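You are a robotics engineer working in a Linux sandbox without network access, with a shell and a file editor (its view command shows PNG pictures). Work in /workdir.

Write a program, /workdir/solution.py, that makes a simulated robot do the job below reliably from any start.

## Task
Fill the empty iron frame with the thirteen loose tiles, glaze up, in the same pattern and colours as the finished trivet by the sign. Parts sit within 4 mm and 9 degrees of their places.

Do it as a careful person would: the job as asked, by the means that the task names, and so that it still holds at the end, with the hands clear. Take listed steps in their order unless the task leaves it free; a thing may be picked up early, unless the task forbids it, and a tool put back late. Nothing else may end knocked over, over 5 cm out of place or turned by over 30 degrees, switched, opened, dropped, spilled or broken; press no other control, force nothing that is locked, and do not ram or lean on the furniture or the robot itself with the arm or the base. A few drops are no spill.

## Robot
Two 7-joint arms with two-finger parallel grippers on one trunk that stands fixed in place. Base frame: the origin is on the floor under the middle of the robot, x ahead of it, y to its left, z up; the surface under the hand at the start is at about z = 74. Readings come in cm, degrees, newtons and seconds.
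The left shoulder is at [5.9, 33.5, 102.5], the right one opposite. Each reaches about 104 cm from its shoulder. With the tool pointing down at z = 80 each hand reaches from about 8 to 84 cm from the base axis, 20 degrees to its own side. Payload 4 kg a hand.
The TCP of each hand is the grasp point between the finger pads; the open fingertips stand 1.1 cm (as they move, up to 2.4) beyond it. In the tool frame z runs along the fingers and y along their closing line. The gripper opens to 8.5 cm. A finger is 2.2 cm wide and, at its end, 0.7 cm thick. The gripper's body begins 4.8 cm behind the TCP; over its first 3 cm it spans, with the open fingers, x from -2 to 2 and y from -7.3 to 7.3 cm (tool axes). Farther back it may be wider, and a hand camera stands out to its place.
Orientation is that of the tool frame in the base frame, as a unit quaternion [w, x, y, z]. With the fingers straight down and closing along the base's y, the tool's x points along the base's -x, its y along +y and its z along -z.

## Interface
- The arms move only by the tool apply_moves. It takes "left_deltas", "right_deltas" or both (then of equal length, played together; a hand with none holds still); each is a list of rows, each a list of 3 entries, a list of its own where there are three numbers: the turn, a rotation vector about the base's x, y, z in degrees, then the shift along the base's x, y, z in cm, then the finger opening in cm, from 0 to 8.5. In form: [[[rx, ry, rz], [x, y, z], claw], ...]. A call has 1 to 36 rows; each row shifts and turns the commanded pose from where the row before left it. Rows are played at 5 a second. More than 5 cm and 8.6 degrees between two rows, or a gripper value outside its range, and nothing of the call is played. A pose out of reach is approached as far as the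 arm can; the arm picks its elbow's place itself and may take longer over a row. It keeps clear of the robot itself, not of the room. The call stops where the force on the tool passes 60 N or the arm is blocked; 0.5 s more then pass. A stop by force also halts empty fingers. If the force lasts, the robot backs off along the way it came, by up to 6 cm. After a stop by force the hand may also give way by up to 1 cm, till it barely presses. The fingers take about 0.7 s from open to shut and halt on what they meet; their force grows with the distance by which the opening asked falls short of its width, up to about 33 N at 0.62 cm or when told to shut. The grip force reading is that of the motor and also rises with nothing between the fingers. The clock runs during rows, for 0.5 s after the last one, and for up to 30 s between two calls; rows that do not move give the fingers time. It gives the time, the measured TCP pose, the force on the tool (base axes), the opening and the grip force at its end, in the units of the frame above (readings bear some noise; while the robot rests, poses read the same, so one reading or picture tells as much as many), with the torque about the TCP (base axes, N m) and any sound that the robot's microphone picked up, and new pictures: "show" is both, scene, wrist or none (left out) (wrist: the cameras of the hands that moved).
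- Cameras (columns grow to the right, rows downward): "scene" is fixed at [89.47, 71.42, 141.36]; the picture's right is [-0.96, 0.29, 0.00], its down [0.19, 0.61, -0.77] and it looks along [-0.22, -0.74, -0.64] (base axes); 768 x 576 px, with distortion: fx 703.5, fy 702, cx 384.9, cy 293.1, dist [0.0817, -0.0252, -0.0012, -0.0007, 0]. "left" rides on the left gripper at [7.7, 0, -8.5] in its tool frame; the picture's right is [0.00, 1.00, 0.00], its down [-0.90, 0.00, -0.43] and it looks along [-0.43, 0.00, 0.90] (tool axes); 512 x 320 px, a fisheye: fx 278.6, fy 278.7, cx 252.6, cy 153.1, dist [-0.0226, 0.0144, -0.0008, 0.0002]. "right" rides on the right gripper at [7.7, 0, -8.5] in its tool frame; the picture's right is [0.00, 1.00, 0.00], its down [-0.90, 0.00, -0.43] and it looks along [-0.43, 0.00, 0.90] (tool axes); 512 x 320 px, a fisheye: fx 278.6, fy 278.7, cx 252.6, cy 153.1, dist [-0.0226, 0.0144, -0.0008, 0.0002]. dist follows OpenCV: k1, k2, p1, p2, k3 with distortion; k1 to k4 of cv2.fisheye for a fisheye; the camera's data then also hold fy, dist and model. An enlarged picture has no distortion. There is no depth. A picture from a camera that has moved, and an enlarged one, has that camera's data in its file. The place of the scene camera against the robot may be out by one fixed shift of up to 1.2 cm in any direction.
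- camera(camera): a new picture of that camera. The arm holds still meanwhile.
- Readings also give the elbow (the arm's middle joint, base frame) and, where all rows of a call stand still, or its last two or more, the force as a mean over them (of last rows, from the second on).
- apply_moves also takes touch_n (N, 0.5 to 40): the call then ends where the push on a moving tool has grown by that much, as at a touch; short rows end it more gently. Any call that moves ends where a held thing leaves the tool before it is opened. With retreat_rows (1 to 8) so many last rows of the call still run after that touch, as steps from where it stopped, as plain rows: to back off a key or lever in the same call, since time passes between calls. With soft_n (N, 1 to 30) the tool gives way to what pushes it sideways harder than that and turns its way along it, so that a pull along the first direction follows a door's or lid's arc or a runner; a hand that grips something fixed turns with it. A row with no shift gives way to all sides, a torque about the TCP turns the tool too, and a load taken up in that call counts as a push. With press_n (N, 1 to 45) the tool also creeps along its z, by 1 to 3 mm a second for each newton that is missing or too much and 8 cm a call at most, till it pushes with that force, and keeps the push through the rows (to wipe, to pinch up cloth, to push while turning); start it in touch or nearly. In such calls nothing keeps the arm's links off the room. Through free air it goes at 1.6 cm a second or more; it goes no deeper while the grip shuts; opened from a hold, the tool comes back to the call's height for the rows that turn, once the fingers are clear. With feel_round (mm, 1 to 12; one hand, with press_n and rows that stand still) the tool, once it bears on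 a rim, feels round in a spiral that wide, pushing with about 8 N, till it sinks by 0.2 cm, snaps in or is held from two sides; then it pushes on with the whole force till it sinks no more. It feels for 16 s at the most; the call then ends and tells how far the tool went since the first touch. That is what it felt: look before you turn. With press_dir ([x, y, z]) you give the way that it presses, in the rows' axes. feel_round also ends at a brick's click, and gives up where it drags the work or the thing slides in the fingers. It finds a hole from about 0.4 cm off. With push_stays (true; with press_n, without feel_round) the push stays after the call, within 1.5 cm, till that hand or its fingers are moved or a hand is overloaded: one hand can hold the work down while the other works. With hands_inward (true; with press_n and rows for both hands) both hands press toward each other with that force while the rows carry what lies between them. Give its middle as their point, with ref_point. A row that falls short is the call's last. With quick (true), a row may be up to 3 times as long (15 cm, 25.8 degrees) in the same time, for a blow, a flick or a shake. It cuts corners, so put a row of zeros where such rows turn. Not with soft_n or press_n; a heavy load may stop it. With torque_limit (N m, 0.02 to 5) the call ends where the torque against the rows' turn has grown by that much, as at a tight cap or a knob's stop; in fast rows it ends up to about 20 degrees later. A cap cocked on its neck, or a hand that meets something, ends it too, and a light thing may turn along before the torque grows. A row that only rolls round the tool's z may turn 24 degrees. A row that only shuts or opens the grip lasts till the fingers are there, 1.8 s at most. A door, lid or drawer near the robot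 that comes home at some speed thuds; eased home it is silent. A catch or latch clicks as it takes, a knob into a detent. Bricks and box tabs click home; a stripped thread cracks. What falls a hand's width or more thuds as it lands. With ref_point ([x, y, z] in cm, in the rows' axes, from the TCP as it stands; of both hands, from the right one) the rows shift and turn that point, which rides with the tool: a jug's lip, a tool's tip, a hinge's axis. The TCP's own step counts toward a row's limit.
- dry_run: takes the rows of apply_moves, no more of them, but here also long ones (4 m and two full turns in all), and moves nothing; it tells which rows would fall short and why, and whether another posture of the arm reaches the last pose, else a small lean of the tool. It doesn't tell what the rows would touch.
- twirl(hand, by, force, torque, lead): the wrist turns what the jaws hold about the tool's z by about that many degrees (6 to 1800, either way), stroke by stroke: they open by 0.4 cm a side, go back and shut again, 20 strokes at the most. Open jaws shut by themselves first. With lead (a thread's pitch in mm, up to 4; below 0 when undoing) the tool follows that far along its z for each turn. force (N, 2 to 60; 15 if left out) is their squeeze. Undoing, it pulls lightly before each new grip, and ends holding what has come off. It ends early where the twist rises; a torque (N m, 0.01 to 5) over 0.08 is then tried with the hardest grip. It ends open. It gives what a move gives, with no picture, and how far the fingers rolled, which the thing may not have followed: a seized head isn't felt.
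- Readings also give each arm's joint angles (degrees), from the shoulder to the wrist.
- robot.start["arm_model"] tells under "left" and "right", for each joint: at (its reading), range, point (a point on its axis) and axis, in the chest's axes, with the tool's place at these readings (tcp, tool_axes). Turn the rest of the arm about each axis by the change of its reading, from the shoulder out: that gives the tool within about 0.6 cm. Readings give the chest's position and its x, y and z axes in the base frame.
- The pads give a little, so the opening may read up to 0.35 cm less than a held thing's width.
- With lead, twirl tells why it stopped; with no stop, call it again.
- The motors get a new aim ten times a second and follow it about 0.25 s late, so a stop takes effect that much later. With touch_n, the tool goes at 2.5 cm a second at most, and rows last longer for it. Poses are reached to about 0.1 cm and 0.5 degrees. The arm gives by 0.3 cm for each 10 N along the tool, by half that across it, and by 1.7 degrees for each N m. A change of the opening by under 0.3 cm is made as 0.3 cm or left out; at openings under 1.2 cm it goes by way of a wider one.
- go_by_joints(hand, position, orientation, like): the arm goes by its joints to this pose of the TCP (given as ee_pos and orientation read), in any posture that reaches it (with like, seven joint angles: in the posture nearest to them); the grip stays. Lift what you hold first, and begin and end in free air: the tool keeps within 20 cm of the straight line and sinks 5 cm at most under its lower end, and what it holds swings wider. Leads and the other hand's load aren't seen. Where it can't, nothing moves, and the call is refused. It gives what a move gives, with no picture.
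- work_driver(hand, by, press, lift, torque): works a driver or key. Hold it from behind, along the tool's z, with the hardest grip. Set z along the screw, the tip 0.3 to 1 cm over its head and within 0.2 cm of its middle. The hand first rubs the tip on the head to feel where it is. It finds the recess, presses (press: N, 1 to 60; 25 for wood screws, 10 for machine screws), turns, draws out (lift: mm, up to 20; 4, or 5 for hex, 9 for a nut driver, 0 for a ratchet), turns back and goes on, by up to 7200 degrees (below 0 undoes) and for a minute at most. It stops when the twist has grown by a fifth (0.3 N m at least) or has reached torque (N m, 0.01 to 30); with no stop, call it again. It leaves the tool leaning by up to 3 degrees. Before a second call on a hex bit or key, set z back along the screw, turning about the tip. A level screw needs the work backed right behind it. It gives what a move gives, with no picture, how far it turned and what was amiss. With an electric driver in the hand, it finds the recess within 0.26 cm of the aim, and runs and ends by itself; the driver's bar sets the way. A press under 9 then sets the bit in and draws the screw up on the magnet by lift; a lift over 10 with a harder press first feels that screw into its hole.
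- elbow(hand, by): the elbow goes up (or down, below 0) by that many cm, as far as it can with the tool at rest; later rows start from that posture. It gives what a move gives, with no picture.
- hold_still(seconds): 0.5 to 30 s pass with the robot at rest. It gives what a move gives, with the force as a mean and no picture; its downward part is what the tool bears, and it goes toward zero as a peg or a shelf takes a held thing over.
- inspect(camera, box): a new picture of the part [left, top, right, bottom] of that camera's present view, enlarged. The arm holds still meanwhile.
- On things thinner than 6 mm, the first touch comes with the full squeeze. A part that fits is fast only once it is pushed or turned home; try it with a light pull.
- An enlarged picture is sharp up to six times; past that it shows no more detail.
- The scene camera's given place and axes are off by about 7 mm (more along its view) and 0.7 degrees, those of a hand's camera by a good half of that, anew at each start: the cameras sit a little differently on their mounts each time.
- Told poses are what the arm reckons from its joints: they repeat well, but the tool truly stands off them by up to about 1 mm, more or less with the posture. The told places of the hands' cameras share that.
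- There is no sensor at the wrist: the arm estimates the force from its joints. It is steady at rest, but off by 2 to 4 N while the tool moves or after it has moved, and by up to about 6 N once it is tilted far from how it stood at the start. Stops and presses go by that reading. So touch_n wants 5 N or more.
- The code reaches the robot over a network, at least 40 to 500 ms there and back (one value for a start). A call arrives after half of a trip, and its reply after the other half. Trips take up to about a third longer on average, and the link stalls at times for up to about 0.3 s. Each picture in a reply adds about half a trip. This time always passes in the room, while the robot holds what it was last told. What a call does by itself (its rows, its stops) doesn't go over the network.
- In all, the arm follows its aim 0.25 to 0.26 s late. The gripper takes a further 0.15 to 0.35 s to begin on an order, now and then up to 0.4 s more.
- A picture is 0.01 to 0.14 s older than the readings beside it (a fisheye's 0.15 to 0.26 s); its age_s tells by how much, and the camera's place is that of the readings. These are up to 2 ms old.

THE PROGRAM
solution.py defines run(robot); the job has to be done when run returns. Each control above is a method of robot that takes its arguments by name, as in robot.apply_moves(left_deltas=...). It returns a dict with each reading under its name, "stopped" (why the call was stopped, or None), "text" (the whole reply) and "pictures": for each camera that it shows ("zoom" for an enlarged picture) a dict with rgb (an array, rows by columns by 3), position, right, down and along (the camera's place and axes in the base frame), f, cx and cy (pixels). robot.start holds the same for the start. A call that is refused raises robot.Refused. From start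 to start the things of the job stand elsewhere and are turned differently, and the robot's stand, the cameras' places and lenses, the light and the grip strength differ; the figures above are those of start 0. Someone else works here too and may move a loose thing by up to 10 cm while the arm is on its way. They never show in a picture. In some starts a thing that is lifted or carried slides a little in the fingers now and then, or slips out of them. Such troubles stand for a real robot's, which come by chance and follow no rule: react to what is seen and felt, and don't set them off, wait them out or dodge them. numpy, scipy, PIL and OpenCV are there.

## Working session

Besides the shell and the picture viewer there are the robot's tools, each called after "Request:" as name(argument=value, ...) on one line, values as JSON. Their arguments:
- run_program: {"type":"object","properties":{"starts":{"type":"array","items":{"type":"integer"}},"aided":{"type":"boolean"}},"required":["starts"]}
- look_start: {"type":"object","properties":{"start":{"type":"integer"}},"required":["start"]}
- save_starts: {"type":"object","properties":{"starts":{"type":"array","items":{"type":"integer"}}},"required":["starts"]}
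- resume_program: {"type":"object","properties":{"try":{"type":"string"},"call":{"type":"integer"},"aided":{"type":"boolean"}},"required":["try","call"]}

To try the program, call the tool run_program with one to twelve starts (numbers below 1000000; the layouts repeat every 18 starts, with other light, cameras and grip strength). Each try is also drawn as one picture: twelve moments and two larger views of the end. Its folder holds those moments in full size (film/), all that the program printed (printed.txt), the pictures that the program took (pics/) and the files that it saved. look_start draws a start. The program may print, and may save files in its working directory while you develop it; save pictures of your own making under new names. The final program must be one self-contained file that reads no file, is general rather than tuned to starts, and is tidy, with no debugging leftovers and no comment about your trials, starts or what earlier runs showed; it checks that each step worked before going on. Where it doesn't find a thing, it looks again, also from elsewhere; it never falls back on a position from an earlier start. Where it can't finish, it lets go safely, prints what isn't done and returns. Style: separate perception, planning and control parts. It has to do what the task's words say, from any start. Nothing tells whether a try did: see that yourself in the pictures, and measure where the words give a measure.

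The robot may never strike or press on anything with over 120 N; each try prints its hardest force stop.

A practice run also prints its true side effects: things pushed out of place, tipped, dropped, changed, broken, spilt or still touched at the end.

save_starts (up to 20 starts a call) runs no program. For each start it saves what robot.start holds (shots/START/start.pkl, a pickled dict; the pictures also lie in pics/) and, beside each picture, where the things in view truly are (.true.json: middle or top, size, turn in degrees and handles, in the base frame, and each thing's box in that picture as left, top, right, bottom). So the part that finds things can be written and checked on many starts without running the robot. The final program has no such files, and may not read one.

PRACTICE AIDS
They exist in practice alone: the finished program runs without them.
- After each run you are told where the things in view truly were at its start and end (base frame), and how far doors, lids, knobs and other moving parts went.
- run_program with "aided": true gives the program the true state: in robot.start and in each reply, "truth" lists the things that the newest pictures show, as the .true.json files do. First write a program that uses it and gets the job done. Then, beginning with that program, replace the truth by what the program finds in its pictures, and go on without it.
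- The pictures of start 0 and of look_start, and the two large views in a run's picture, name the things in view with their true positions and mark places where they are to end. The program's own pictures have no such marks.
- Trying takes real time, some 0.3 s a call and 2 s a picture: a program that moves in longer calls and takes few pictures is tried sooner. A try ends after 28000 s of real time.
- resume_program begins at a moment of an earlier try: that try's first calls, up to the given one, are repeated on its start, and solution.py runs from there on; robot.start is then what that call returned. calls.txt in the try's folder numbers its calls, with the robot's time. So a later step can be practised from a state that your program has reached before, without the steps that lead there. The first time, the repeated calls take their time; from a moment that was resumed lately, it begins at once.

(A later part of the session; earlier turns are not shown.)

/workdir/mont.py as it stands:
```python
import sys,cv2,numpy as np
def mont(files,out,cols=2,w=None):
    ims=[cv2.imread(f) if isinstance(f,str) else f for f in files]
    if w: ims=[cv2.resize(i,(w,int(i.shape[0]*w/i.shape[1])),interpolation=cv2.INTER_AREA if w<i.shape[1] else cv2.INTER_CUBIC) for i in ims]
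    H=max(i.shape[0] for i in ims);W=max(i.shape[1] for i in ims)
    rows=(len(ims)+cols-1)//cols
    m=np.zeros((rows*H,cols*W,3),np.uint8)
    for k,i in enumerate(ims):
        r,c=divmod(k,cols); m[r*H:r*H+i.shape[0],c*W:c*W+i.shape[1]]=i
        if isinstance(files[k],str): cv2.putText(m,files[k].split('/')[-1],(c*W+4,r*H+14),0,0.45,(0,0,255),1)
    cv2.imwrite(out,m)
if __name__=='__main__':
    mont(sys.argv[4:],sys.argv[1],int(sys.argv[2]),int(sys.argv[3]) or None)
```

```bash
cd /workdir && ls && wc -l src/* && cat build.sh && cat rec.py && cat dev.py
```

```text
__pycache__
bench_make.py
build.sh
dev.py
e2.py
e3.py
e4.py
explib.py
geo.py
geo2.py
geo3.py
mont.py
pics
rec.py
runs
shots
solution.py
src
start0
t1.py
t10.py
t11.py
t12.py
t13.py
t2.py
t3.py
t4.py
t5.py
t6.py
t7.py
t8.py
t9.py
tmp
  197 src/a_geometry.py
  328 src/b_perception.py
  228 src/c_planning.py
  100 src/d_control.py
  288 src/e_job.py
 1141 total
#!/bin/bash
cd /workdir
if [ "$1" = final ]; then cat src/[a-e]_*.py > solution.py; else cat src/[a-e]_*.py rec.py > solution.py; fi
python3 -m py_compile solution.py && python3 -m pyflakes solution.py 2>/dev/null | head


import pickle as _pickle, sys as _sys, time as _time
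_log_file=open('log.txt','w')
def _log(*a):
    _log_file.write(' '.join(str(x) for x in a)+'\n'); _log_file.flush()
def _desc(p): return 'None' if p is None else '(%.2f %.2f %.2f yaw %.1f tilt %.1f)'%(*p[:3,3],yaw_of(p),tilt_of(p))
class _Recorder:
    def __init__(self, robot):
        self._r=robot; self.start=robot.start; self.Refused=robot.Refused; self.shots=0; self.last=robot.start; self.n=0
    def __getattr__(self, name):
        def call(**kw):
            rep=getattr(self._r,name)(**kw); self.n+=1
            f=_sys._getframe(1); chain=[]; goal=None
            while f and len(chain)<6:
                chain.append(f.f_code.co_name)
                if f.f_code.co_name=='feel_to': goal=f.f_locals['goal']
                if f.f_code.co_name=='travel': goal=f.f_locals['waypoints'][-1]
                f=f.f_back
            arm=_sys._getframe(1).f_locals.get('self')
            if name=='inspect':
                p=dict(rep['pictures']['zoom']); p.update(cam=kw['camera'],box=kw['box'],call=self.n,chain=chain,truth=rep.get('truth'),prev={k:v for k,v in self.last.items() if k not in('pictures','truth','text','arm_model')})
                p['mount']=arm.mount; p['lift']=arm.lift; p['tool']=arm.tool
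                p['rgb']=cv2.imencode('.png',p['rgb'])[1]
                with open('shots.pkl','ab') as out: _pickle.dump(p,out)
                _log(f'  [{self.n}] picture {self.shots} {chain[1]} f={p["f"]:.0f}'); self.shots+=1
            else:
                self.last=rep
                side=arm.side; err=''
                if goal is not None:
                    w,x,y,z=rep[side+'_orientation']; R=Rotation.from_quat([x,y,z,w]).as_matrix()
                    err='err %s %s'%(np.round(np.array(rep[side+'_ee_pos'])+[0,0,arm.lift]-goal[:3,3],2).tolist(),np.round(turn_vector(R@goal[:3,:3].T),1).tolist())
                notes=[l for l in rep['text'].split('\n') if not l.startswith(('left_','right_','chest','clock')) and 'joints allow' not in l and l.strip()]
                _log(f'  [{self.n}] t={rep.get("clock")} {"<".join(chain[1:3])} {side[0]} {np.round(rep.get(side+"_ee_pos"),1).tolist()} {err} w={rep.get(side+"_width")} F={rep.get(side+"_wrist_force")}', ' | '.join(n[:110] for n in notes))
            return rep
        return call
def _wrap(name,show):
    f=globals()[name]
    def g(*a,**k):
        r=f(*a,**k); _log('    '+name,show(r,a)); return r
    globals()[name]=g
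_fit=fit_outline; _fits=[]
def fit_outline(*a,**k):
    r=_fit(*a,**k); _fits.append('%.2f/%.2f'%(r.support,r.seen))
    return r
def _take():
    s=' '.join(_fits); _fits.clear(); return s
_wrap('locate_tile',lambda r,a:f'{a[1]} {_desc(r)} from {_desc(a[1].pose)} {_take()}')
_wrap('locate_frame',lambda r,a:f'{_desc(r)} from {_desc(a[1])} {_take()}')
_wrap('solve_mount',lambda r,a:f'{np.round(r[0][:3,3],2)} {np.round(turn_vector(r[0][:3,:3]),2)} worst {r[1]:.1f}')
_next=Planner.next_move
def _next_move(self,side):
    m=_next(self,side)
    if m: _log('MOVE',m.tile,_desc(m.tile.pose),m.side,'lean %.0f'%np.degrees(np.arccos(min(1,-m.grip[2,2]))),'pinch %.0f w %.2f'%(m.pinch.heading,m.pinch.width),'cost %.1f'%m.cost,'SLOT' if m.slot else 'ASIDE',_desc(m.spot))
    else: _log('NO MOVE; open',len(self.scene.open_slots()),'loose',[str(t)+_desc(t.pose) for t in self.scene.loose])
    return m
Planner.next_move=_next_move
_survey=Job.survey
def _survey2(self):
    _log('SURVEY'); _survey(self); s=self.scene
    _log('SURVEYED frame',_desc(s.frame),'trivet',_desc(s.trivet),'open',len(s.open_slots()),'loose',len(s.loose),'unseen',s.unseen())
Job.survey=_survey2
_print=print
def print(*a):
    _log('PRINT',*a); _print(*a)
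MAX_ROUNDS=5
_run=run
def run(robot):
    _run(_Recorder(robot))
import pickle,cv2,numpy as np,glob,time,json
np.set_printoptions(precision=2,suppress=True,linewidth=170)
exec(''.join(open(f).read() for f in sorted(glob.glob('/workdir/src/[a-e]_*.py'))))
from mont import mont
def draw(view,fits,scale=1):
    im=cv2.resize(view.rgb[:,:,::-1].astype(np.uint8),None,fx=scale,fy=scale,interpolation=cv2.INTER_CUBIC)
    for f in fits:
        for marks,c in ((f.shape.upper_marks,(0,0,255)),(f.shape.lower_marks,(0,255,255))):
            P=transform(f.pose,marks); v=view.sees(P)
            for p,ok in zip(view.project(P),v):
                cv2.circle(im,tuple((((p+.5)*scale-.5)*16).clip(-1e5,1e5).round().astype(int)),14,c if ok else (255,0,255),-1,cv2.LINE_AA,4)
    return im
def desc(p): return '(%.2f %.2f %.2f yaw %.1f tilt %.1f)'%(*p[:3,3],yaw_of(p),tilt_of(p))
def truth_pose(t):
    n=t['name']; sh=FRAME if ('frame' in n or 'trivet' in n) else STAR if 'star' in n else PETAL if 'petal' in n else CORNER if 'corner' in n else None
    if sh is None: return None,None
    c=(sh.outline.max(0)+sh.outline.min(0))/2
    z=t['foot_top_z'][0]+FRAME_RIM if sh is FRAME else t['centre'][2]+.8
    return sh,flat_pose(*t['centre'][:2],z,t['yaw'])@flat_pose(*-c,0,0)
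def load(run):
    out=[]
    with open(f'/workdir/runs/{run}/shots.pkl','rb') as f:
        while True:
            try: p=pickle.load(f)
            except EOFError: break
            p['rgb']=cv2.imdecode(p['rgb'],1); out.append(p)
    return out
def view_of(s,mount=None):
    return View(s,s.get('lift',0.0),s['mount'] if mount is None else mount,s['prev'][s['cam']+'_width'])
```

```bash
cd /workdir && cat src/a_geometry.py src/b_perception.py
```

```text
"""Fill the empty iron frame with the thirteen loose tiles, in the pattern of the finished trivet.

Lengths are in cm and angles in degrees. A pose is a 4 x 4 matrix in the base frame.
The file has five parts: geometry, perception, planning, control and the job itself.
"""
import collections
import functools
import itertools
from dataclasses import dataclass, field, replace

import cv2
import numpy as np
from scipy.ndimage import gaussian_filter1d, maximum_filter, maximum_filter1d
from scipy.optimize import least_squares, linear_sum_assignment
from scipy.spatial.transform import Rotation

# ======================================================================================
# Geometry: poses, the parts and the hand
# ======================================================================================


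def rigid(rotation=None, position=(0.0, 0.0, 0.0)):
    pose = np.eye(4)
    if rotation is not None:
        pose[:3, :3] = rotation
    pose[:3, 3] = position
    return pose


def turn(rotation_vector):
    return Rotation.from_rotvec(rotation_vector, degrees=True).as_matrix()


def turn_vector(rotation):
    return Rotation.from_matrix(rotation).as_rotvec(degrees=True)


def flat_pose(x, y, z, yaw):
    return rigid(turn([0, 0, yaw]), (x, y, z))


def shifted(pose, shift):
    return rigid(pose[:3, :3], pose[:3, 3] + shift)


def raised(pose, height):
    return shifted(pose, [0.0, 0.0, height])


def transform(pose, points):
    return np.asarray(points, float) @ pose[:3, :3].T + pose[:3, 3]


def yaw_of(pose):
    return np.degrees(np.arctan2(pose[1, 0] - pose[0, 1], pose[0, 0] + pose[1, 1]))


def tilt_of(pose):
    return np.degrees(np.arccos(np.clip(pose[2, 2], -1.0, 1.0)))


def levelled(pose, z):
    return flat_pose(pose[0, 3], pose[1, 3], z, yaw_of(pose))


def wrap(angle, period=360.0):
    return (angle + period / 2) % period - period / 2


def apart(pose, other):
    """Horizontal distance between two poses."""
    return float(np.linalg.norm(pose[:2, 3] - other[:2, 3]))


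def polar(radius, angle):
    return radius * np.array([np.cos(np.radians(angle)), np.sin(np.radians(angle))])


def at_height(points, z):
    return np.column_stack([points, np.full(len(points), z)])


def inset(outline, distance):
    """A counter-clockwise outline with each side moved inward."""
    sides = np.roll(outline, -1, axis=0) - outline
    inward = sides[:, ::-1] * [-1, 1] / np.linalg.norm(sides, axis=1)[:, None]
    before = np.roll(inward, 1, axis=0)
    return outline + distance * (inward + before) / (1 + (inward * before).sum(axis=1))[:, None]


# Each arm shifts its readings so that the table, which it finds by touch, lies at this height.
TABLE = 74.0

# The pattern is an eight-fold rosette in a square. Heights count from the table.
PATTERN_HALF = 7.0
STAR_RADIUS = 2.8
JOINT = 0.12
TILE_HEIGHT = 1.6
GLAZE_HEIGHT, GLAZE_BEVEL = 0.2, 0.05
FRAME_HALF, RIM_WIDTH = 7.56, 0.5
FRAME_UNDERSIDE, FRAME_FLOOR, FRAME_RIM = 1.0, 1.4, 2.3
MOSAIC_TOP = FRAME_FLOOR + TILE_HEIGHT


class Shape:
    """A flat part, with its origin in its top face. `upper` and `lower` are its two sharpest rims."""

    def __init__(self, name, outline, upper, band, period, spacing):
        self.name, self.outline, self.period = name, outline, period
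        self.upper, self.lower = at_height(upper, 0.0), at_height(outline, -band)
        self.radius = np.linalg.norm(outline, axis=1).max()
        marks = []
        for start, end, low in zip(self.upper, np.roll(self.upper, -1, axis=0), self.lower):
            length = np.linalg.norm(end - start)
            along = (end - start) / length
            count = max(2, int(length / spacing))
            for place in 0.12 + (np.arange(count) + 0.5) * (length - 0.24) / count:
                point = start + place * along
                marks.append((point, low + along * ((point - low) @ along), along, (length - 0.24) / count))
        self.upper_marks, self.lower_marks, self.mark_directions, self.mark_lengths = map(np.array, zip(*marks))


def tile_shape(name, cell, origin, period):
    outline = inset(np.array(cell), JOINT / 2) - origin
    return Shape(name, outline, inset(outline, GLAZE_BEVEL), GLAZE_HEIGHT, period, 0.4)


def square(half):
    return half * np.array([[1.0, 1.0], [-1.0, 1.0], [-1.0, -1.0], [1.0, -1.0]])


NOTCH_RATIO = np.cos(np.pi / 4) / np.cos(np.pi / 8)
PETAL_ORIGIN, CORNER_ORIGIN = np.array([4.45, 0.0]), np.array([4.8, 4.8])
STAR = tile_shape("star", [polar(STAR_RADIUS * (1 if k % 2 else NOTCH_RATIO), 22.5 * k) for k in range(16)], 0.0, 45)
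PETAL = tile_shape("petal", [polar(STAR_RADIUS * NOTCH_RATIO, 0), polar(STAR_RADIUS, -22.5),
                             polar(PATTERN_HALF * NOTCH_RATIO, -22.5), polar(PATTERN_HALF, 0),
                             polar(PATTERN_HALF * NOTCH_RATIO, 22.5), polar(STAR_RADIUS, 22.5)], PETAL_ORIGIN, 360)
CORNER = tile_shape("corner", [(PATTERN_HALF, PATTERN_HALF), polar(PATTERN_HALF, 90),
                               polar(PATTERN_HALF * NOTCH_RATIO, 67.5), polar(PATTERN_HALF, 45),
                               polar(PATTERN_HALF * NOTCH_RATIO, 22.5), polar(PATTERN_HALF, 0)], CORNER_ORIGIN, 360)
FRAME = Shape("frame", square(FRAME_HALF), square(FRAME_HALF), FRAME_RIM - FRAME_UNDERSIDE, 90, 0.8)
TILE_KINDS = ((CORNER, "white"), (STAR, "yellow"), (PETAL, "blue"), (PETAL, "green"))


def place_in_frame(origin, yaw):
    return flat_pose(0, 0, MOSAIC_TOP - FRAME_RIM, yaw) @ flat_pose(*origin, 0, 0)


def within_frame(frame, pose, margin=0.0):
    """Whether a pose lies over a frame."""
    return np.abs(transform(np.linalg.inv(frame), pose[:3, 3])[:2]).max() < FRAME_HALF + margin


def alike(shape, pose, other):
    """Of the poses in which a shape looks as it does in `pose`, the one nearest to `other`."""
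    yaw = yaw_of(np.linalg.inv(pose) @ other)
    return pose @ flat_pose(0, 0, 0, yaw - wrap(yaw, shape.period))


PAD_HALF = 1.1
CAMERA_IN_TOOL = rigid(turn([0, -25.45, 0]) @ turn([0, 0, 90]), (7.7, 0.0, -8.5))


def fingertip_depth(opening):
    """How far the fingertips stand beyond the TCP."""
    return float(np.interp(opening, [0, 2, 3, 4, 5, 6, 8.5], [2.37, 2.36, 2.33, 2.22, 2.08, 1.87, 1.05]))


def tool_rotation(heading, lean):
    """Fingers down and closing level; `heading` is the camera's side, toward which the fingers lean."""
    return turn([0, 0, heading]) @ turn([0, -lean, 0]) @ turn([180, 0, 0])


def tool_for_eye(eye, heading, lean):
    """The pose of the tool that puts its camera at a point."""
    rotation = tool_rotation(heading, lean)
    return rigid(rotation, np.asarray(eye) - rotation @ CAMERA_IN_TOOL[:3, 3])


def heading_of(tool):
    return np.degrees(np.arctan2(tool[0, 1], -tool[1, 1]))


def hand_boxes(opening):
    """Boxes (low corner, high corner) in the tool frame that hold the fingers and the gripper's body."""
    tip, gap = fingertip_depth(opening), opening / 2
    boxes = [((-3.8, -4.3, -14.0), (3.8, 4.3, -6.5)), ((-2.0, -7.3, -9.0), (2.0, 7.3, -4.8)),
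             ((-6.7, -3.0, -14.0), (-3.8, 3.0, -8.8))]
    for x, inner, outer, near, far in ((1.15, gap + 0.05, gap + 0.8, tip - 4.0, tip),
                                       (1.2, gap + 0.6, gap + 1.4, tip - 4.0, tip - 1.3),
                                       (1.5, gap + 0.05, gap + 1.7, -7.0, tip - 3.5),
                                       (2.0, min(gap, 0.6 * gap + 0.6), gap + 2.9, -7.0, tip - 4.7),
                                       (1.6, gap + 2.0, min(gap + 5.0, 7.3), -7.0, tip - 5.6)):
        boxes += [((-x, inner, near), (x, outer, far)), ((-x, -outer, near), (x, -inner, far))]
    return np.array(boxes)


# ======================================================================================
# Perception
# ======================================================================================

# Spread of a first guess along x, y, z (cm) and about them (degrees).
LEVEL = (1.0, 1.0, 0.3, 0.1, 0.1, 10.0)
FREE = (1.0, 1.0, 1.0, 10.0, 10.0, 10.0)


class View:
    """An enlarged picture of a hand's camera, with the camera's corrected pose."""

    def __init__(self, picture, lift, mount, opening):
        axes = np.column_stack([picture[name] for name in ("right", "down", "along")])
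        self.told = raised(rigid(Rotation.from_matrix(axes).as_matrix(), picture["position"]), lift)
        self.pose = self.told @ mount
        self.focal, self.centre = picture["f"], np.array([picture["cx"], picture["cy"]])
        self.rgb = np.asarray(picture["rgb"], np.float32)
        self.light = 255 * (self.rgb / 255) ** 2.1  # edges blur evenly to both sides on this scale
        self.opening = opening

    def project(self, points):
        local = (points - self.pose[:3, 3]) @ self.pose[:3, :3]
        return self.centre + self.focal * local[..., :2] / np.maximum(local[..., 2:], 1e-3)

    def middle_at(self, z):
        """Where the camera's axis meets the height z."""
        return self.pose[:3, 3] + self.pose[:3, 2] * (z - self.pose[2, 3]) / self.pose[2, 2]

    def settled(self, pose, z):
        """The level pose at height z that lies on the same line of sight."""
        eye = self.pose[:3, 3]
        return flat_pose(*(eye + (pose[:3, 3] - eye) * (z - eye[2]) / (pose[2, 3] - eye[2])), yaw_of(pose))

    def pixels_per_cm(self, point):
        return self.focal / max((point - self.pose[:3, 3]) @ self.pose[:3, 2], 1.0)

    @staticmethod
    def sample(pixels, image):
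        return cv2.remap(image, pixels.astype(np.float32), None, cv2.INTER_LINEAR, borderMode=cv2.BORDER_REPLICATE)

    def sees(self, points):
        """Which points lie in the picture and are not behind the hand."""
        pixels = self.project(points)
        inside = np.all((pixels > 3) & (pixels < np.array(self.rgb.shape[1::-1]) - 4), axis=1)
        to_tool = CAMERA_IN_TOOL @ np.linalg.inv(self.told)
        eye = transform(to_tool, self.pose[:3, 3])
        rays = transform(to_tool, points) - eye + 1e-9
        cuts = (hand_boxes(self.opening)[None] - eye) / rays[:, None, None]
        enter, leave = cuts.min(axis=2).max(axis=2), cuts.max(axis=2).min(axis=2)
        return inside & ~((enter < leave) & (enter < 1) & (leave > 0)).any(axis=1)

    def from_above(self, origin, size, z, step):
        """The level plane at height z as a picture whose columns run along x and rows along y."""
        columns, rows = np.meshgrid(np.arange(size), np.arange(size))
        points = np.dstack([origin[0] + step * columns, origin[1] + step * rows, np.full(rows.shape, z)])
        shrink = step * self.pixels_per_cm(points[size // 2, size // 2])
        return self.sample(self.project(points), cv2.GaussianBlur(self.rgb, (0, 0), max(0.4 * shrink, 0.3)))


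@dataclass
class Fit:
    """A shape laid over a picture: `support` is the share of its visible outline that lies on edges."""
    shape: Shape
    pose: np.ndarray
    support: float
    seen: float


def edge_offsets(view, shape, pose, reach):
    """For each mark on the outline: its point, outward normal, the best edge along it, and that edge's strength."""
    upper, lower = transform(pose, shape.upper_marks), transform(pose, shape.lower_marks)
    half_runs = shape.mark_directions @ pose[:3, :3].T * shape.mark_lengths[:, None] / 2
    runs = (view.project(upper + half_runs) - view.project(upper - half_runs)) / 2
    normals = runs[:, ::-1] * [-1, 1] / np.maximum(np.linalg.norm(runs, axis=1), 1e-6)[:, None]
    bands = ((view.project(lower) - view.project(upper)) * normals).sum(axis=1).clip(0.0, 60.0)
    if shape is FRAME:
        upper, bands = np.where(bands[:, None] > 0, lower, upper), np.zeros(len(bands))

    scale = view.pixels_per_cm(pose[:3, 3])
    span, inner = int(2 * max(reach * scale, 1.5)), int(2 * max(0.15 * scale, 2.0))
    lead, extra = span + inner + 12, int(2 * bands.max()) + 6
    steps = np.arange(-lead, span + extra + 1) / 2
    pixels = (view.project(upper)[:, None, None] + steps[None, None, :, None] * normals[:, None, None]
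              + np.linspace(-1, 1, 7)[None, :, None, None] * runs[:, None, None])
    profiles = view.sample(pixels.reshape(-1, len(steps), 2), view.light).reshape(len(upper), 7, -1, 3).mean(axis=1)
    slopes = gaussian_filter1d(profiles, 1.4, axis=1, order=1) * 2.8
    slopes = np.maximum(slopes.mean(axis=2), 0) * 1.7 if shape is FRAME else np.linalg.norm(slopes, axis=2)
    slopes /= maximum_filter1d(profiles.mean(axis=2), 13, axis=1) + 10
    edges = slopes / (slopes + 0.15)

    window = np.arange(lead - span, lead + span + 1)
    response = edges[:, window]
    if shape is not FRAME:
        second = np.array([np.interp(window + 2 * band, np.arange(len(steps)), row) for band, row in zip(bands, edges)])
        clutter = maximum_filter1d(edges, inner, axis=1)[:, window - 7 - inner // 2]
        response = (response + second - clutter) / 2
    response = response - 0.03 * np.linspace(-1, 1, len(window)) ** 2
    best = response[:, 1:-1].argmax(axis=1) + 1
    before, peak, after = (response[np.arange(len(best)), best + k] for k in (-1, 0, 1))
    fraction = ((after - before) / (2 * np.maximum(2 * peak - before - after, 1e-6))).clip(-1, 1)
    is_peak = (peak >= before) & (peak >= after)
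    return upper, normals, steps[window[best]] + fraction / 2, np.where(is_peak, peak, 0.0)


def behind_mosaic(view, frame, points):
    """Which points of a frame's outline its tiles may hide."""
    rays = view.pose[:3, 3] - points
    crossings = points + rays * (TABLE + MOSAIC_TOP - points[:, 2:]) / rays[:, 2:]
    return np.abs(transform(np.linalg.inv(frame), crossings)[:, :2]).max(axis=1) < PATTERN_HALF + 0.1


def fit_outline(view, shape, guess, spread, reach=0.3):
    """Move a shape from a guess, at most about `reach` away, until its outline lies on the picture's edges."""
    pose, prior = guess.copy(), np.diag(1 / np.array(spread) ** 2)
    for width in (reach, 0.6 * reach, 0.3 * reach, 0.06, 0.04):
        points, normals, offsets, strengths = edge_offsets(view, shape, pose, width)
        visible = view.sees(points) & ~(behind_mosaic(view, pose, points) if shape is FRAME else np.False_)
        usable = visible & (strengths > 0.12)
        scale = view.pixels_per_cm(pose[:3, 3])
        moves = [np.eye(3)[k] for k in range(3)] + [np.cross(np.radians(np.eye(3)[k]), points - pose[:3, 3])
                                                    for k in range(3)]
        jacobian = np.column_stack([((view.project(points + 0.01 * move) - view.project(points)) * normals).sum(axis=1)
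                                    for move in moves]) / 0.01
        drift = np.concatenate([pose[:3, 3] - guess[:3, 3], turn_vector(pose[:3, :3] @ guess[:3, :3].T)])
        step, tolerance = np.zeros(6), max(0.02 * scale, 0.8)
        for cutoff in np.geomspace(max(width * scale, tolerance), tolerance, 6):
            weights = usable / (1 + ((offsets - jacobian @ step) / cutoff) ** 2) ** 2 / tolerance ** 2
            step = np.linalg.solve((jacobian.T * weights) @ jacobian + prior,
                                   (jacobian.T * weights) @ offsets - prior @ drift)
        pose = rigid(turn(step[3:]) @ pose[:3, :3], pose[:3, 3] + step[:3])
    on_edge = usable & (np.abs(offsets - jacobian @ step) < 1.5 * tolerance)
    return Fit(shape, pose, on_edge.sum() / max(visible.sum(), 1), visible.mean())


def tint(rgb, colour):
    """How much each pixel looks like a colour, on a scale that doesn't depend on the exposure."""
    red, green, blue = np.moveaxis(np.log(np.asarray(rgb, np.float32) + 12), -1, 0)
    if colour == "blue":
        return blue - np.maximum(red, green)
    if colour == "green":
        return green - np.maximum(red, blue)
    if colour == "yellow":
        return np.minimum(red, green) - blue
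    if colour == "white":
        return np.minimum(red, np.minimum(green, blue))
    return -0.25 * np.maximum(red, np.maximum(green, blue))


def match_outline(view, shape, colour, centre, radius, step):
    """Scores and level poses, within about `radius` of `centre`, where the shape encloses that colour; best first."""
    margin, count = int(shape.radius / step) + 2, 2 * int(radius / step) + 1
    origin = np.asarray(centre[:2]) - step * (count // 2 + margin)
    image = cv2.GaussianBlur(tint(view.from_above(origin, count + 2 * margin, centre[2], step), colour), (0, 0), 0.7)
    slopes = np.array([cv2.Sobel(image, -1, 1, 0), cv2.Sobel(image, -1, 0, 1)]) / 8
    slopes /= np.sqrt((slopes ** 2).sum(axis=0) + 0.06 ** 2)
    best, best_yaw = np.full((count, count), -1.0, np.float32), np.zeros((count, count))
    for yaw in np.linspace(0, shape.period, int(np.radians(shape.period) * shape.radius / step / 1.3), endpoint=False):
        rotation = turn([0, 0, yaw])[:2, :2]
        cells = np.rint(shape.upper_marks[:, :2] @ rotation.T / step).astype(int) + margin
        inward = (shape.mark_directions[:, 1::-1] * [-1, 1] @ rotation.T / len(cells)).astype(np.float32)
        score = np.zeros((count, count), np.float32)
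        for (column, row), (along_x, along_y) in zip(cells, inward):
            part = slopes[:, row:row + count, column:column + count]
            score += along_x * part[0] + along_y * part[1]
        better = score > best
        best[better], best_yaw[better] = score[better], yaw
    rows, columns = np.nonzero((best == maximum_filter(best, int(2.0 / step) | 1)) & (best > 0.25))
    return [(best[row, column], flat_pose(*(origin + step * (np.array([column, row]) + margin)), centre[2], best_yaw[row, column]))
            for _, row, column in sorted(zip(-best[rows, columns], rows, columns))]


def face_colours(view, shape, pose):
    """The picture's colours at the visible points of a grid on a tile's top face."""
    grid = np.mgrid[-5:5:0.3, -5:5:0.3].reshape(2, -1).T
    contour = inset(shape.outline, 0.3).astype(np.float32)
    points = transform(pose, at_height(grid[[cv2.pointPolygonTest(contour, point, False) > 0 for point in grid]], 0.0))
    points = points[view.sees(points)]
    return view.sample(view.project(points)[None], view.rgb)[0] if len(points) else np.zeros((0, 3), np.float32)


def solve_mount(views, poses, z):
    """The camera's offset from its told place, from the poses of one tile at height z in several views."""
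    in_camera = [np.linalg.inv(view.pose) @ pose for view, pose in zip(views, poses)]

    def errors(values):
        mount, tile = rigid(turn(values[3:6]), values[:3]), flat_pose(*values[6:8], z, values[8])
        parts = [values[:6] / 0.4]
        for view, seen in zip(views, in_camera):
            camera = view.told @ mount
            pose = camera @ seen
            parts.append((pose[:3, 3] - tile[:3, 3]) @ camera[:3, :3] / [0.02, 0.02, 0.06])
            parts.append(turn_vector(pose[:3, :3] @ tile[:3, :3].T) / [0.6, 0.6, 0.15])
        return np.concatenate(parts)

    result = least_squares(errors, [0.0] * 6 + [*poses[0][:2, 3], yaw_of(poses[0])], loss="soft_l1")
    return rigid(turn(result.x[3:6]), result.x[:3]), float(np.abs(result.fun[6:]).max())


@dataclass(eq=False)
class Tile:
    shape: Shape
    colour: str
    pose: np.ndarray
    score: float = 1.0

    def __str__(self):
        return f"{self.colour} {self.shape.name}"


@dataclass(eq=False)
class Slot:
    """The place of one tile in the frame. Slots are filled in the order of their `rank`."""
    shape: Shape
    colour: str
    place: np.ndarray
    rank: int
    filled: bool = False

    def takes(self, tile):
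        return self.shape is tile.shape and self.colour == tile.colour

    def misfit(self, frame, pose):
        """How far a pose is from this slot: sideways, in turn, in height and in tilt."""
        goal = frame @ self.place
        return np.abs([apart(pose, goal), wrap(yaw_of(pose) - yaw_of(goal), self.shape.period),
                       pose[2, 3] - goal[2, 3], tilt_of(pose)])

    def holds(self, frame, pose):
        return bool(np.all(self.misfit(frame, pose) < [0.27, 6.5, 0.3, 4.0]))


@dataclass
class Scene:
    """What is known of the table: the frame to fill, the finished trivet and the tiles not yet in place."""
    frame: np.ndarray = None
    trivet: np.ndarray = None
    slots: list = field(default_factory=list)
    loose: list = field(default_factory=list)

    def open_slots(self):
        return [slot for slot in self.slots if not slot.filled]

    def unseen(self):
        """How many of the open slots have no loose tile that is known."""
        return sum(max(0, sum(slot.shape is shape and slot.colour == colour for slot in self.open_slots())
                       - sum(tile.shape is shape and tile.colour == colour for tile in self.loose))
                   for shape, colour in TILE_KINDS)


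def sight_tiles(view, centre, radius, step):
    """Tiles that lie about level, at the height of `centre`, in full view."""
    return [Tile(shape, colour, pose, score) for shape, colour in TILE_KINDS
            for score, pose in match_outline(view, shape, colour, centre, radius, step)
            if score > 0.68 and view.sees(transform(pose, shape.upper_marks)).mean() > 0.9]


def distinct(tiles):
    """One sighting of each tile; earlier ones in the list win."""
    kept = []
    for tile in tiles:
        if not any(other.colour == tile.colour and apart(other.pose, tile.pose) < 2.0 for other in kept):
            kept.append(tile)
    return kept


def locate_tile(view, tile, radius=1.0):
    """The exact pose of a tile that lies near where it is thought to be, or None."""
    guesses = [tile.pose]
    for colour in {tile.colour, "white"}:  # glare can whiten any glaze
        guesses += [pose for _, pose in match_outline(view, tile.shape, colour, tile.pose[:3, 3], radius, 0.1)[:1]]
    best = max((fit_outline(view, tile.shape, guess, FREE) for guess in guesses), key=lambda fit: fit.support)
    return alike(tile.shape, best.pose, tile.pose) if best.support > 0.65 and best.seen > 0.3 else None


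def locate_lying(view, tile, radius=1.0):
    """Like locate_tile, and more exact where the tile lies flat on the table, in the frame or on other tiles."""
    pose = locate_tile(view, tile, radius)
    if pose is None or tilt_of(pose) > 4.5:
        return pose
    levels = TABLE + np.array([TILE_HEIGHT, MOSAIC_TOP, MOSAIC_TOP + TILE_HEIGHT])
    level = levels[np.abs(levels - pose[2, 3]).argmin()]
    doubt = 0.017 * np.linalg.norm(pose[:3, 3] - view.pose[:3, 3])
    return view.settled(pose, level) if abs(level - pose[2, 3]) < doubt else pose


def locate_frame(view, guess, radius):
    """The exact pose of the frame, if it lies within `radius` of a guess; else None."""
    guesses = [pose for _, pose in match_outline(view, FRAME, "iron", guess[:3, 3], radius, 0.2)[:1]] + [guess]
    best = max((fit_outline(view, FRAME, pose, LEVEL) for pose in guesses), key=lambda fit: fit.support * fit.seen)
    if best.support < 0.7 or best.seen < 0.2:
        return None
    return view.settled(alike(FRAME, best.pose, guess), TABLE + FRAME_RIM)


def frame_stands_at(view, frame):
    """Whether the frame's sides, in both directions, show about where they should."""
    points, _, _, strengths = edge_offsets(view, FRAME, frame, 0.5)
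    visible = view.sees(points) & ~behind_mosaic(view, frame, points)
    along_x = np.abs(FRAME.mark_directions[:, 0]) > 0.5
    return all(np.mean(strengths[marks] > 0.3) > 0.3 for marks in (visible & along_x, visible & ~along_x)
               if marks.sum() > 6)


def read_trivets(view, stars):
    """For each star with a whole rosette round it: the pose of that trivet's frame and its petals' colours."""
    for star in stars:
        middle = raised(view.settled(star, TABLE + MOSAIC_TOP), FRAME_RIM - MOSAIC_TOP)
        choices = [middle, middle @ flat_pose(0, 0, 0, 45)]
        petals = [face_colours(view, PETAL, middle @ place_in_frame(PETAL_ORIGIN, 45 * k)) for k in range(8)]
        corners = [np.concatenate([face_colours(view, CORNER, frame @ place_in_frame(CORNER_ORIGIN, 90 * k))
                                   for k in range(4)]) for frame in choices]
        if min(map(len, petals)) < 20 or min(map(len, corners)) < 100:
            continue
        shades = np.array([[np.percentile(tint(petal, colour), 25) for colour in ("blue", "green")] for petal in petals])
        if shades.max(axis=1).min() > 0.15:
            turned = int(np.argmax([np.mean(tint(corner, "white")) for corner in corners]))
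            yield choices[turned], [("blue", "green")[k] for k in np.roll(shades.argmax(axis=1), -turned)]


def make_slots(petal_colours):
    """Corners and star go in while there is room to set them down; the petals are then guided by them."""
    return ([Slot(CORNER, "white", place_in_frame(CORNER_ORIGIN, 90 * k), 0) for k in range(4)]
            + [Slot(STAR, "yellow", place_in_frame((0.0, 0.0), 0), 1)]
            + [Slot(PETAL, colour, place_in_frame(PETAL_ORIGIN, 45 * k), 3 - k % 2)
               for k, colour in enumerate(petal_colours)])
```

```bash
cd /workdir && cat src/c_planning.py src/d_control.py
```

```text
# ======================================================================================
# Planning
# ======================================================================================

WRIST_BEHIND_TOOL = 30.95
SURE_REACH, FULL_REACH = 71.5, 72.8
FINGER_ROOM = 0.7
CLEARANCE = 0.1
DEEP_GRIP = 1.4
DETOUR_COST = 5.0
PLACING_LEANS, FETCHING_LEANS = range(0, 21, 4), range(0, 51, 5)


@dataclass(frozen=True)
class Pinch:
    """Where the pads meet a tile: the point between them, the camera's side, and their distance."""
    centre: tuple
    heading: float
    width: float
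    cost: float

    def tool(self, lean, depth):
        """The tool in the tile's frame, with the fingers' lowest edge `depth` under the tile's top."""
        rotation = tool_rotation(self.heading, lean)
        low_edge = np.append(self.centre - polar(PAD_HALF - lean / 50, self.heading), -depth)
        return rigid(rotation, low_edge - rotation @ [-PAD_HALF, 0.0, fingertip_depth(self.width)])


def pinches(pairs):
    """Both ways of putting the pads on each (point, opposite point, cost)."""
    found = []
    for one, other, cost in pairs:
        span = np.subtract(other, one)
        heading = np.degrees(np.arctan2(span[1], span[0])) - 90
        found += [Pinch(tuple(np.add(one, other) / 2), heading + half_turn, np.linalg.norm(span), cost)
                  for half_turn in (0, 180)]
    return found


def facing(shape, vertex, side):
    """A vertex of a shape, and the point opposite it on a side."""
    point, start, end = (shape.outline[k % len(shape.outline)] for k in (vertex, side, side + 1))
    return point, start + (end - start) * ((point - start) @ (end - start)) / ((end - start) @ (end - start))


ARM_OUTER, ARM_INNER = CORNER.outline[0, 0], CORNER.outline[3, 0]
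PINCHES = {
    PETAL: pinches([(*facing(PETAL, 4, 1), 0.0), (*facing(PETAL, 2, 4), 0.0), (*facing(PETAL, 1, 3), 1.0),
                    (*facing(PETAL, 5, 2), 1.0), (PETAL.outline[0], PETAL.outline[3], DETOUR_COST)]),
    STAR: pinches([(STAR.outline[k], STAR.outline[k + 8], 0.0) for k in range(1, 8, 2)]),
    CORNER: pinches([((-1.5, ARM_INNER), (-1.5, ARM_OUTER), 0.0), ((ARM_INNER, -1.5), (ARM_OUTER, -1.5), 0.0),
                     (np.full(2, ARM_INNER - PAD_HALF / np.sqrt(2)), np.full(2, ARM_OUTER), DETOUR_COST)]),
}


def shallow_grip(shape, lean):
    """The least depth that holds a tile well; the fingers must end above its neighbours."""
    return 1.1 if shape is STAR else 0.6 + (PAD_HALF - lean / 50) * np.sin(np.radians(lean))


@dataclass
class Move:
    """Take a tile with one hand, `grip` being the tool in the tile's frame, to a slot or to a spot on the table."""
    tile: Tile
    side: str
    pinch: Pinch
    grip: np.ndarray
    cost: float
    slot: Slot = None
    spot: np.ndarray = None


@dataclass
class Reach:
    """Where one arm can put its tool."""
    side: str
    shoulder: np.ndarray

    def outward(self, point):
        return np.degrees(np.arctan2(point[1] - self.shoulder[1], point[0] - self.shoulder[0]))

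    def stretch(self, tool):
        return np.linalg.norm(tool[:3, 3] - WRIST_BEHIND_TOOL * tool[:3, 2] - self.shoulder)

    def strain(self, tool, reach=SURE_REACH):
        """How awkward a pose is; infinite where the arm can't take it, or can't rise from it."""
        twist = abs(wrap(heading_of(tool) - self.outward(tool[:3, 3])))
        stretch = max(self.stretch(tool), self.stretch(raised(tool, 3.0)))
        if twist > 120 or stretch > reach or tool[1, 3] * np.sign(self.shoulder[1]) < -16:
            return np.inf
        return (twist / 120) ** 2 + max(stretch - 68, 0.0) / 5


@functools.lru_cache(maxsize=None)
def hand_points(narrowest, widest):
    """Points on the side of the hand that faces the work, while it closes between two openings."""
    points = []
    for opening in np.linspace(narrowest, widest, 3):
        for low, high in hand_boxes(opening):
            spacing = 0.25 if high[2] > -1.0 else 1.0
            xs, ys, zs = (np.linspace(a, b, int((b - a) / spacing) + 2) for a, b in zip(low, high))
            points += itertools.product(xs, ys, zs[-1:])
            points += itertools.product(xs[[0, -1]], ys[[0, -1]], zs)
    return np.array(points)


class Relief:
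    """The height of what stands on the table, but for one tile."""
    ORIGIN, STEP, SIZE = np.array([15.0, -65.0]), 0.1, (1300, 1050)

    def __init__(self, scene, without=None):
        self.heights = np.full(self.SIZE, TABLE, np.float32)
        self.add(scene.frame, square(FRAME_HALF), TABLE + FRAME_RIM, 0.15)
        self.add(scene.frame, square(FRAME_HALF - RIM_WIDTH), TABLE + FRAME_FLOOR, -0.15)
        self.add(scene.trivet, square(FRAME_HALF), TABLE + MOSAIC_TOP, 0.5)
        things = [(TABLE + MOSAIC_TOP, scene.frame @ slot.place, slot.shape, 0.2) for slot in scene.slots if slot.filled]
        things += [(transform(tile.pose, tile.shape.upper)[:, 2].max(), tile.pose, tile.shape, 0.3)
                   for tile in scene.loose if tile is not without]
        for top, pose, shape, margin in things:
            below = self.heights.copy()
            self.add(pose, shape.outline, top, margin)
            np.maximum(self.heights, below, out=self.heights)

    def add(self, pose, outline, height, margin):
        corners = transform(pose, at_height(inset(outline, -margin), 0.0))[:, :2]
        cv2.fillPoly(self.heights, [np.rint((corners - self.ORIGIN) / self.STEP).astype(np.int32)], float(height))

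    def under(self, points):
        cells = np.clip(np.rint((points[:, :2] - self.ORIGIN) / self.STEP).astype(int), 0, np.array(self.SIZE[::-1]) - 1)
        return self.heights[cells[:, 1], cells[:, 0]]

    def headroom(self, tool, width):
        """How far the hand can sink from a pose, round a thing of that width, before it meets something."""
        points = transform(tool, hand_points(round(width, 1), round(width + 2 * FINGER_ROOM, 1)))
        return (points[:, 2] - self.under(points)).min()

    def free_spots(self, radius):
        """Points of the table near the robot with nothing within `radius`."""
        room = cv2.distanceTransform((self.heights <= TABLE).astype(np.uint8), cv2.DIST_L2, 3) * self.STEP
        return [np.array([x, y], float) for x in range(46, 79, 2) for y in range(-30, 39, 2)
                if room[int((y - self.ORIGIN[1]) / self.STEP), int((x - self.ORIGIN[0]) / self.STEP)] > radius]


class Planner:
    """Chooses which tile goes where next, with which hand and grip."""

    def __init__(self, scene, reaches):
        self.scene, self.reaches = scene, reaches
        self.failures = collections.Counter()

    def ways_to_take(self, tile, leans, deep=False):
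        """Moves without a goal yet: every grip on the tile that an arm can reach with room for the hand."""
        relief, ways = Relief(self.scene, tile), []
        for reach, pinch, lean in itertools.product(self.reaches.values(), PINCHES[tile.shape], leans):
            depth = DEEP_GRIP if deep else shallow_grip(tile.shape, lean)
            tool = tile.pose @ pinch.tool(lean, depth)
            strain = reach.strain(tool, FULL_REACH if deep else SURE_REACH)
            if np.isfinite(strain):
                room = min(relief.headroom(tool, pinch.width) - CLEARANCE, 0.0)
                if depth + room >= shallow_grip(PETAL, lean) - 0.15:
                    cost = strain + lean / 12 + pinch.cost - 2 * room + self.failures[reach.side, pinch]
                    ways.append(Move(tile, reach.side, pinch, pinch.tool(lean, depth + room), cost))
        return sorted(ways, key=lambda way: way.cost)

    def into_slot(self, ways, slot):
        """The best of these ways that also lets the arm set the tile into a slot, or None."""
        moves = []
        for way, turned in itertools.product(ways, np.arange(0, 360, slot.shape.period)):
            goal = self.scene.frame @ slot.place @ flat_pose(0, 0, 0, turned)
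            cost = way.cost + self.reaches[way.side].strain(goal @ way.grip)
            if cost < DETOUR_COST:
                moves.append(replace(way, cost=cost, slot=slot, spot=goal))
        return min(moves, key=lambda move: move.cost, default=None)

    def onto_table(self, way):
        """A move to a free spot of the table from which the tile can go to its slot, or None."""
        tile, reach = way.tile, self.reaches[way.side]
        slots = [slot for slot in self.scene.open_slots() if slot.takes(tile)]
        spots = Relief(self.scene, tile).free_spots(tile.shape.radius + 2.5)
        for spot in sorted(spots, key=lambda spot: np.linalg.norm(spot - tile.pose[:2, 3])):
            if np.linalg.norm(spot - reach.shoulder[:2]) > 66:
                continue
            for twist in (0, -30, 30):
                pose = flat_pose(*spot, TABLE + TILE_HEIGHT, reach.outward(spot) + twist - heading_of(way.grip))
                if not np.isfinite(reach.strain(pose @ way.grip)):
                    continue
                if Relief(self.scene, tile).headroom(pose @ way.grip, way.pinch.width) < CLEARANCE - 0.05:
                    continue
                onward = self.ways_to_take(replace(tile, pose=pose), PLACING_LEANS)
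                if not slots or any(self.into_slot(onward, slot) for slot in slots):
                    return replace(way, slot=None, spot=pose)
        return None

    def set_aside(self, tile):
        for way in self.ways_to_take(tile, FETCHING_LEANS, deep=True)[:3]:
            move = self.onto_table(way)
            if move:
                return move
        return None

    def next_move(self, side):
        """Tiles astray on the frame go first; then the open slots of the lowest rank. `side` is the hand at work."""
        scene = self.scene
        strays = [tile for tile in scene.loose if within_frame(scene.frame, tile.pose, 1.0)]
        for tile in sorted(strays, key=lambda tile: -tile.pose[2, 3]):
            move = self.set_aside(tile)
            if move:
                return move
        for rank in sorted({slot.rank for slot in scene.open_slots()}):
            slots = [slot for slot in scene.open_slots() if slot.rank == rank
                     and all(apart(tile.pose, scene.frame @ slot.place) > 4.0 for tile in strays)]
            tiles = [tile for tile in scene.loose if tile not in strays and any(slot.takes(tile) for slot in slots)]
            if not tiles:
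                continue
            ways = [self.ways_to_take(tile, PLACING_LEANS) for tile in tiles]
            moves = [[self.into_slot(options, slot) if slot.takes(tile) else None for slot in slots]
                     for tile, options in zip(tiles, ways)]
            pairs = list(zip(*linear_sum_assignment([[move.cost if move else 2 * DETOUR_COST for move in row] for row in moves])))
            direct = [moves[row][column] for row, column in pairs if moves[row][column]]
            if direct:
                return min(direct, key=lambda move: (move.side != side, move.cost))
            for tile in tiles:
                move = self.set_aside(tile)
                if move:
                    return move
        return None


# ======================================================================================
# Control
# ======================================================================================

MAX_ROWS = 36
ROW_TURN = 8.0
SQUEEZE = 0.7


class Setback(Exception):
    """A step did not work; the job goes on from a fresh look at the table."""


class Arm:
    """One arm with its gripper and camera."""

    def __init__(self, robot, side):
        self.robot, self.side = robot, side
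        self.sign = 1.0 if side == "left" else -1.0
        self.lens = robot.start["pictures"][side]
        self.reach = Reach(side, np.add(robot.start["chest position"], robot.start["arm_model"][side]["point"][1]))
        self.lift, self.mount, self.calibrated = 0.0, np.eye(4), False
        self.read(robot.start)
        self.claw = min(self.opening, 8.5)

    def read(self, reply):
        w, x, y, z = reply[f"{self.side}_orientation"]
        self.tool = raised(rigid(Rotation.from_quat([x, y, z, w]).as_matrix(), reply[f"{self.side}_ee_pos"]), self.lift)
        self.opening = reply[f"{self.side}_width"]

    def fingertip_height(self, tool=None):
        """The height of the hand's lowest point."""
        return transform(self.tool if tool is None else tool, hand_points(*[round(self.opening, 1)] * 2))[:, 2].min()

    def with_fingertips_at(self, tool, z):
        return raised(tool, z - self.fingertip_height(tool))

    def holds(self):
        return self.opening > self.claw + 0.3

    def unwound_heading(self, tool):
        """The heading, counted so that the wrist never turns through its stop."""
        return wrap(heading_of(tool) + 25 * self.sign) - 25 * self.sign

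    def rows_between(self, start, goal, stride):
        first, last = self.unwound_heading(start), self.unwound_heading(goal)
        bearing = turn([0, 0, -first]) @ start[:3, :3]
        swing = turn_vector(turn([0, 0, -last]) @ goal[:3, :3] @ bearing.T)
        shift = goal[:3, 3] - start[:3, 3]
        count = int(max(1, np.ceil(np.linalg.norm(shift) / stride),
                        np.ceil(np.linalg.norm(np.abs(swing) + [0, 0, abs(last - first)]) / ROW_TURN)))
        rotations = [turn([0, 0, first + part * (last - first)]) @ turn(part * swing) @ bearing
                     for part in np.linspace(0, 1, count + 1)]
        return [[turn_vector(after @ before.T).tolist(), (shift / count).tolist(), self.claw]
                for before, after in zip(rotations, rotations[1:])]

    def still_rows(self, count):
        return [[[0.0, 0.0, 0.0], [0.0, 0.0, 0.0], self.claw]] * count

    def play(self, rows, **options):
        """Play rows; tells why the robot stopped, or None."""
        for first in range(0, len(rows), MAX_ROWS):
            reply = self.robot.apply_moves(**{f"{self.side}_deltas": rows[first:first + MAX_ROWS]}, **options)
            self.read(reply)
            if reply["stopped"]:
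                return reply["stopped"]
        return None

    def travel(self, *waypoints, stride=4.0, claw=None):
        """Go through free air along straight lines, and come to rest."""
        self.claw = self.claw if claw is None else float(np.clip(claw, 0.0, 8.5))
        rows = [row for start, goal in zip((self.tool,) + waypoints, waypoints)
                for row in self.rows_between(start, goal, stride)]
        stopped = self.play(rows + self.still_rows(2))
        if stopped:
            raise Setback(f"the {self.side} arm was stopped: {stopped}")
        if np.linalg.norm(self.tool[:3, 3] - waypoints[-1][:3, 3]) > 1.5:
            raise Setback(f"the {self.side} arm fell short of its goal")

    def feel_to(self, goal, stride=0.4, force=7.0):
        """Go slowly to a pose; tells whether it got there without being stopped."""
        return self.play(self.rows_between(self.tool, goal, stride) + self.still_rows(1), touch_n=force) is None

    def set_claw(self, opening):
        self.claw = float(np.clip(opening, 0.0, 8.5))
        self.play(self.still_rows(2))

    def look(self, point, radius):
        """An enlarged picture of what lies within `radius` of a point."""
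        local = transform(np.linalg.inv(self.tool @ CAMERA_IN_TOOL @ self.mount), point)
        ends = (local[:2] + radius * np.array([[-1, 0], [1, 0], [0, -1], [0, 1]])) / max(local[2], 3.0)
        lengths = np.maximum(np.linalg.norm(ends, axis=1, keepdims=True), 1e-6)
        pixels = self.lens["f"] * ends * np.arctan(lengths) / lengths + [self.lens["cx"], self.lens["cy"]]
        size = np.array(self.lens["rgb"].shape[1::-1])
        low = np.clip(pixels.min(axis=0), 0, size - 16)
        high = np.clip(pixels.max(axis=0), low + 16, size)
        reply = self.robot.inspect(camera=self.side, box=[int(edge) for edge in (*low, *high)])
        return View(reply["pictures"]["zoom"], self.lift, self.mount, self.opening)
```

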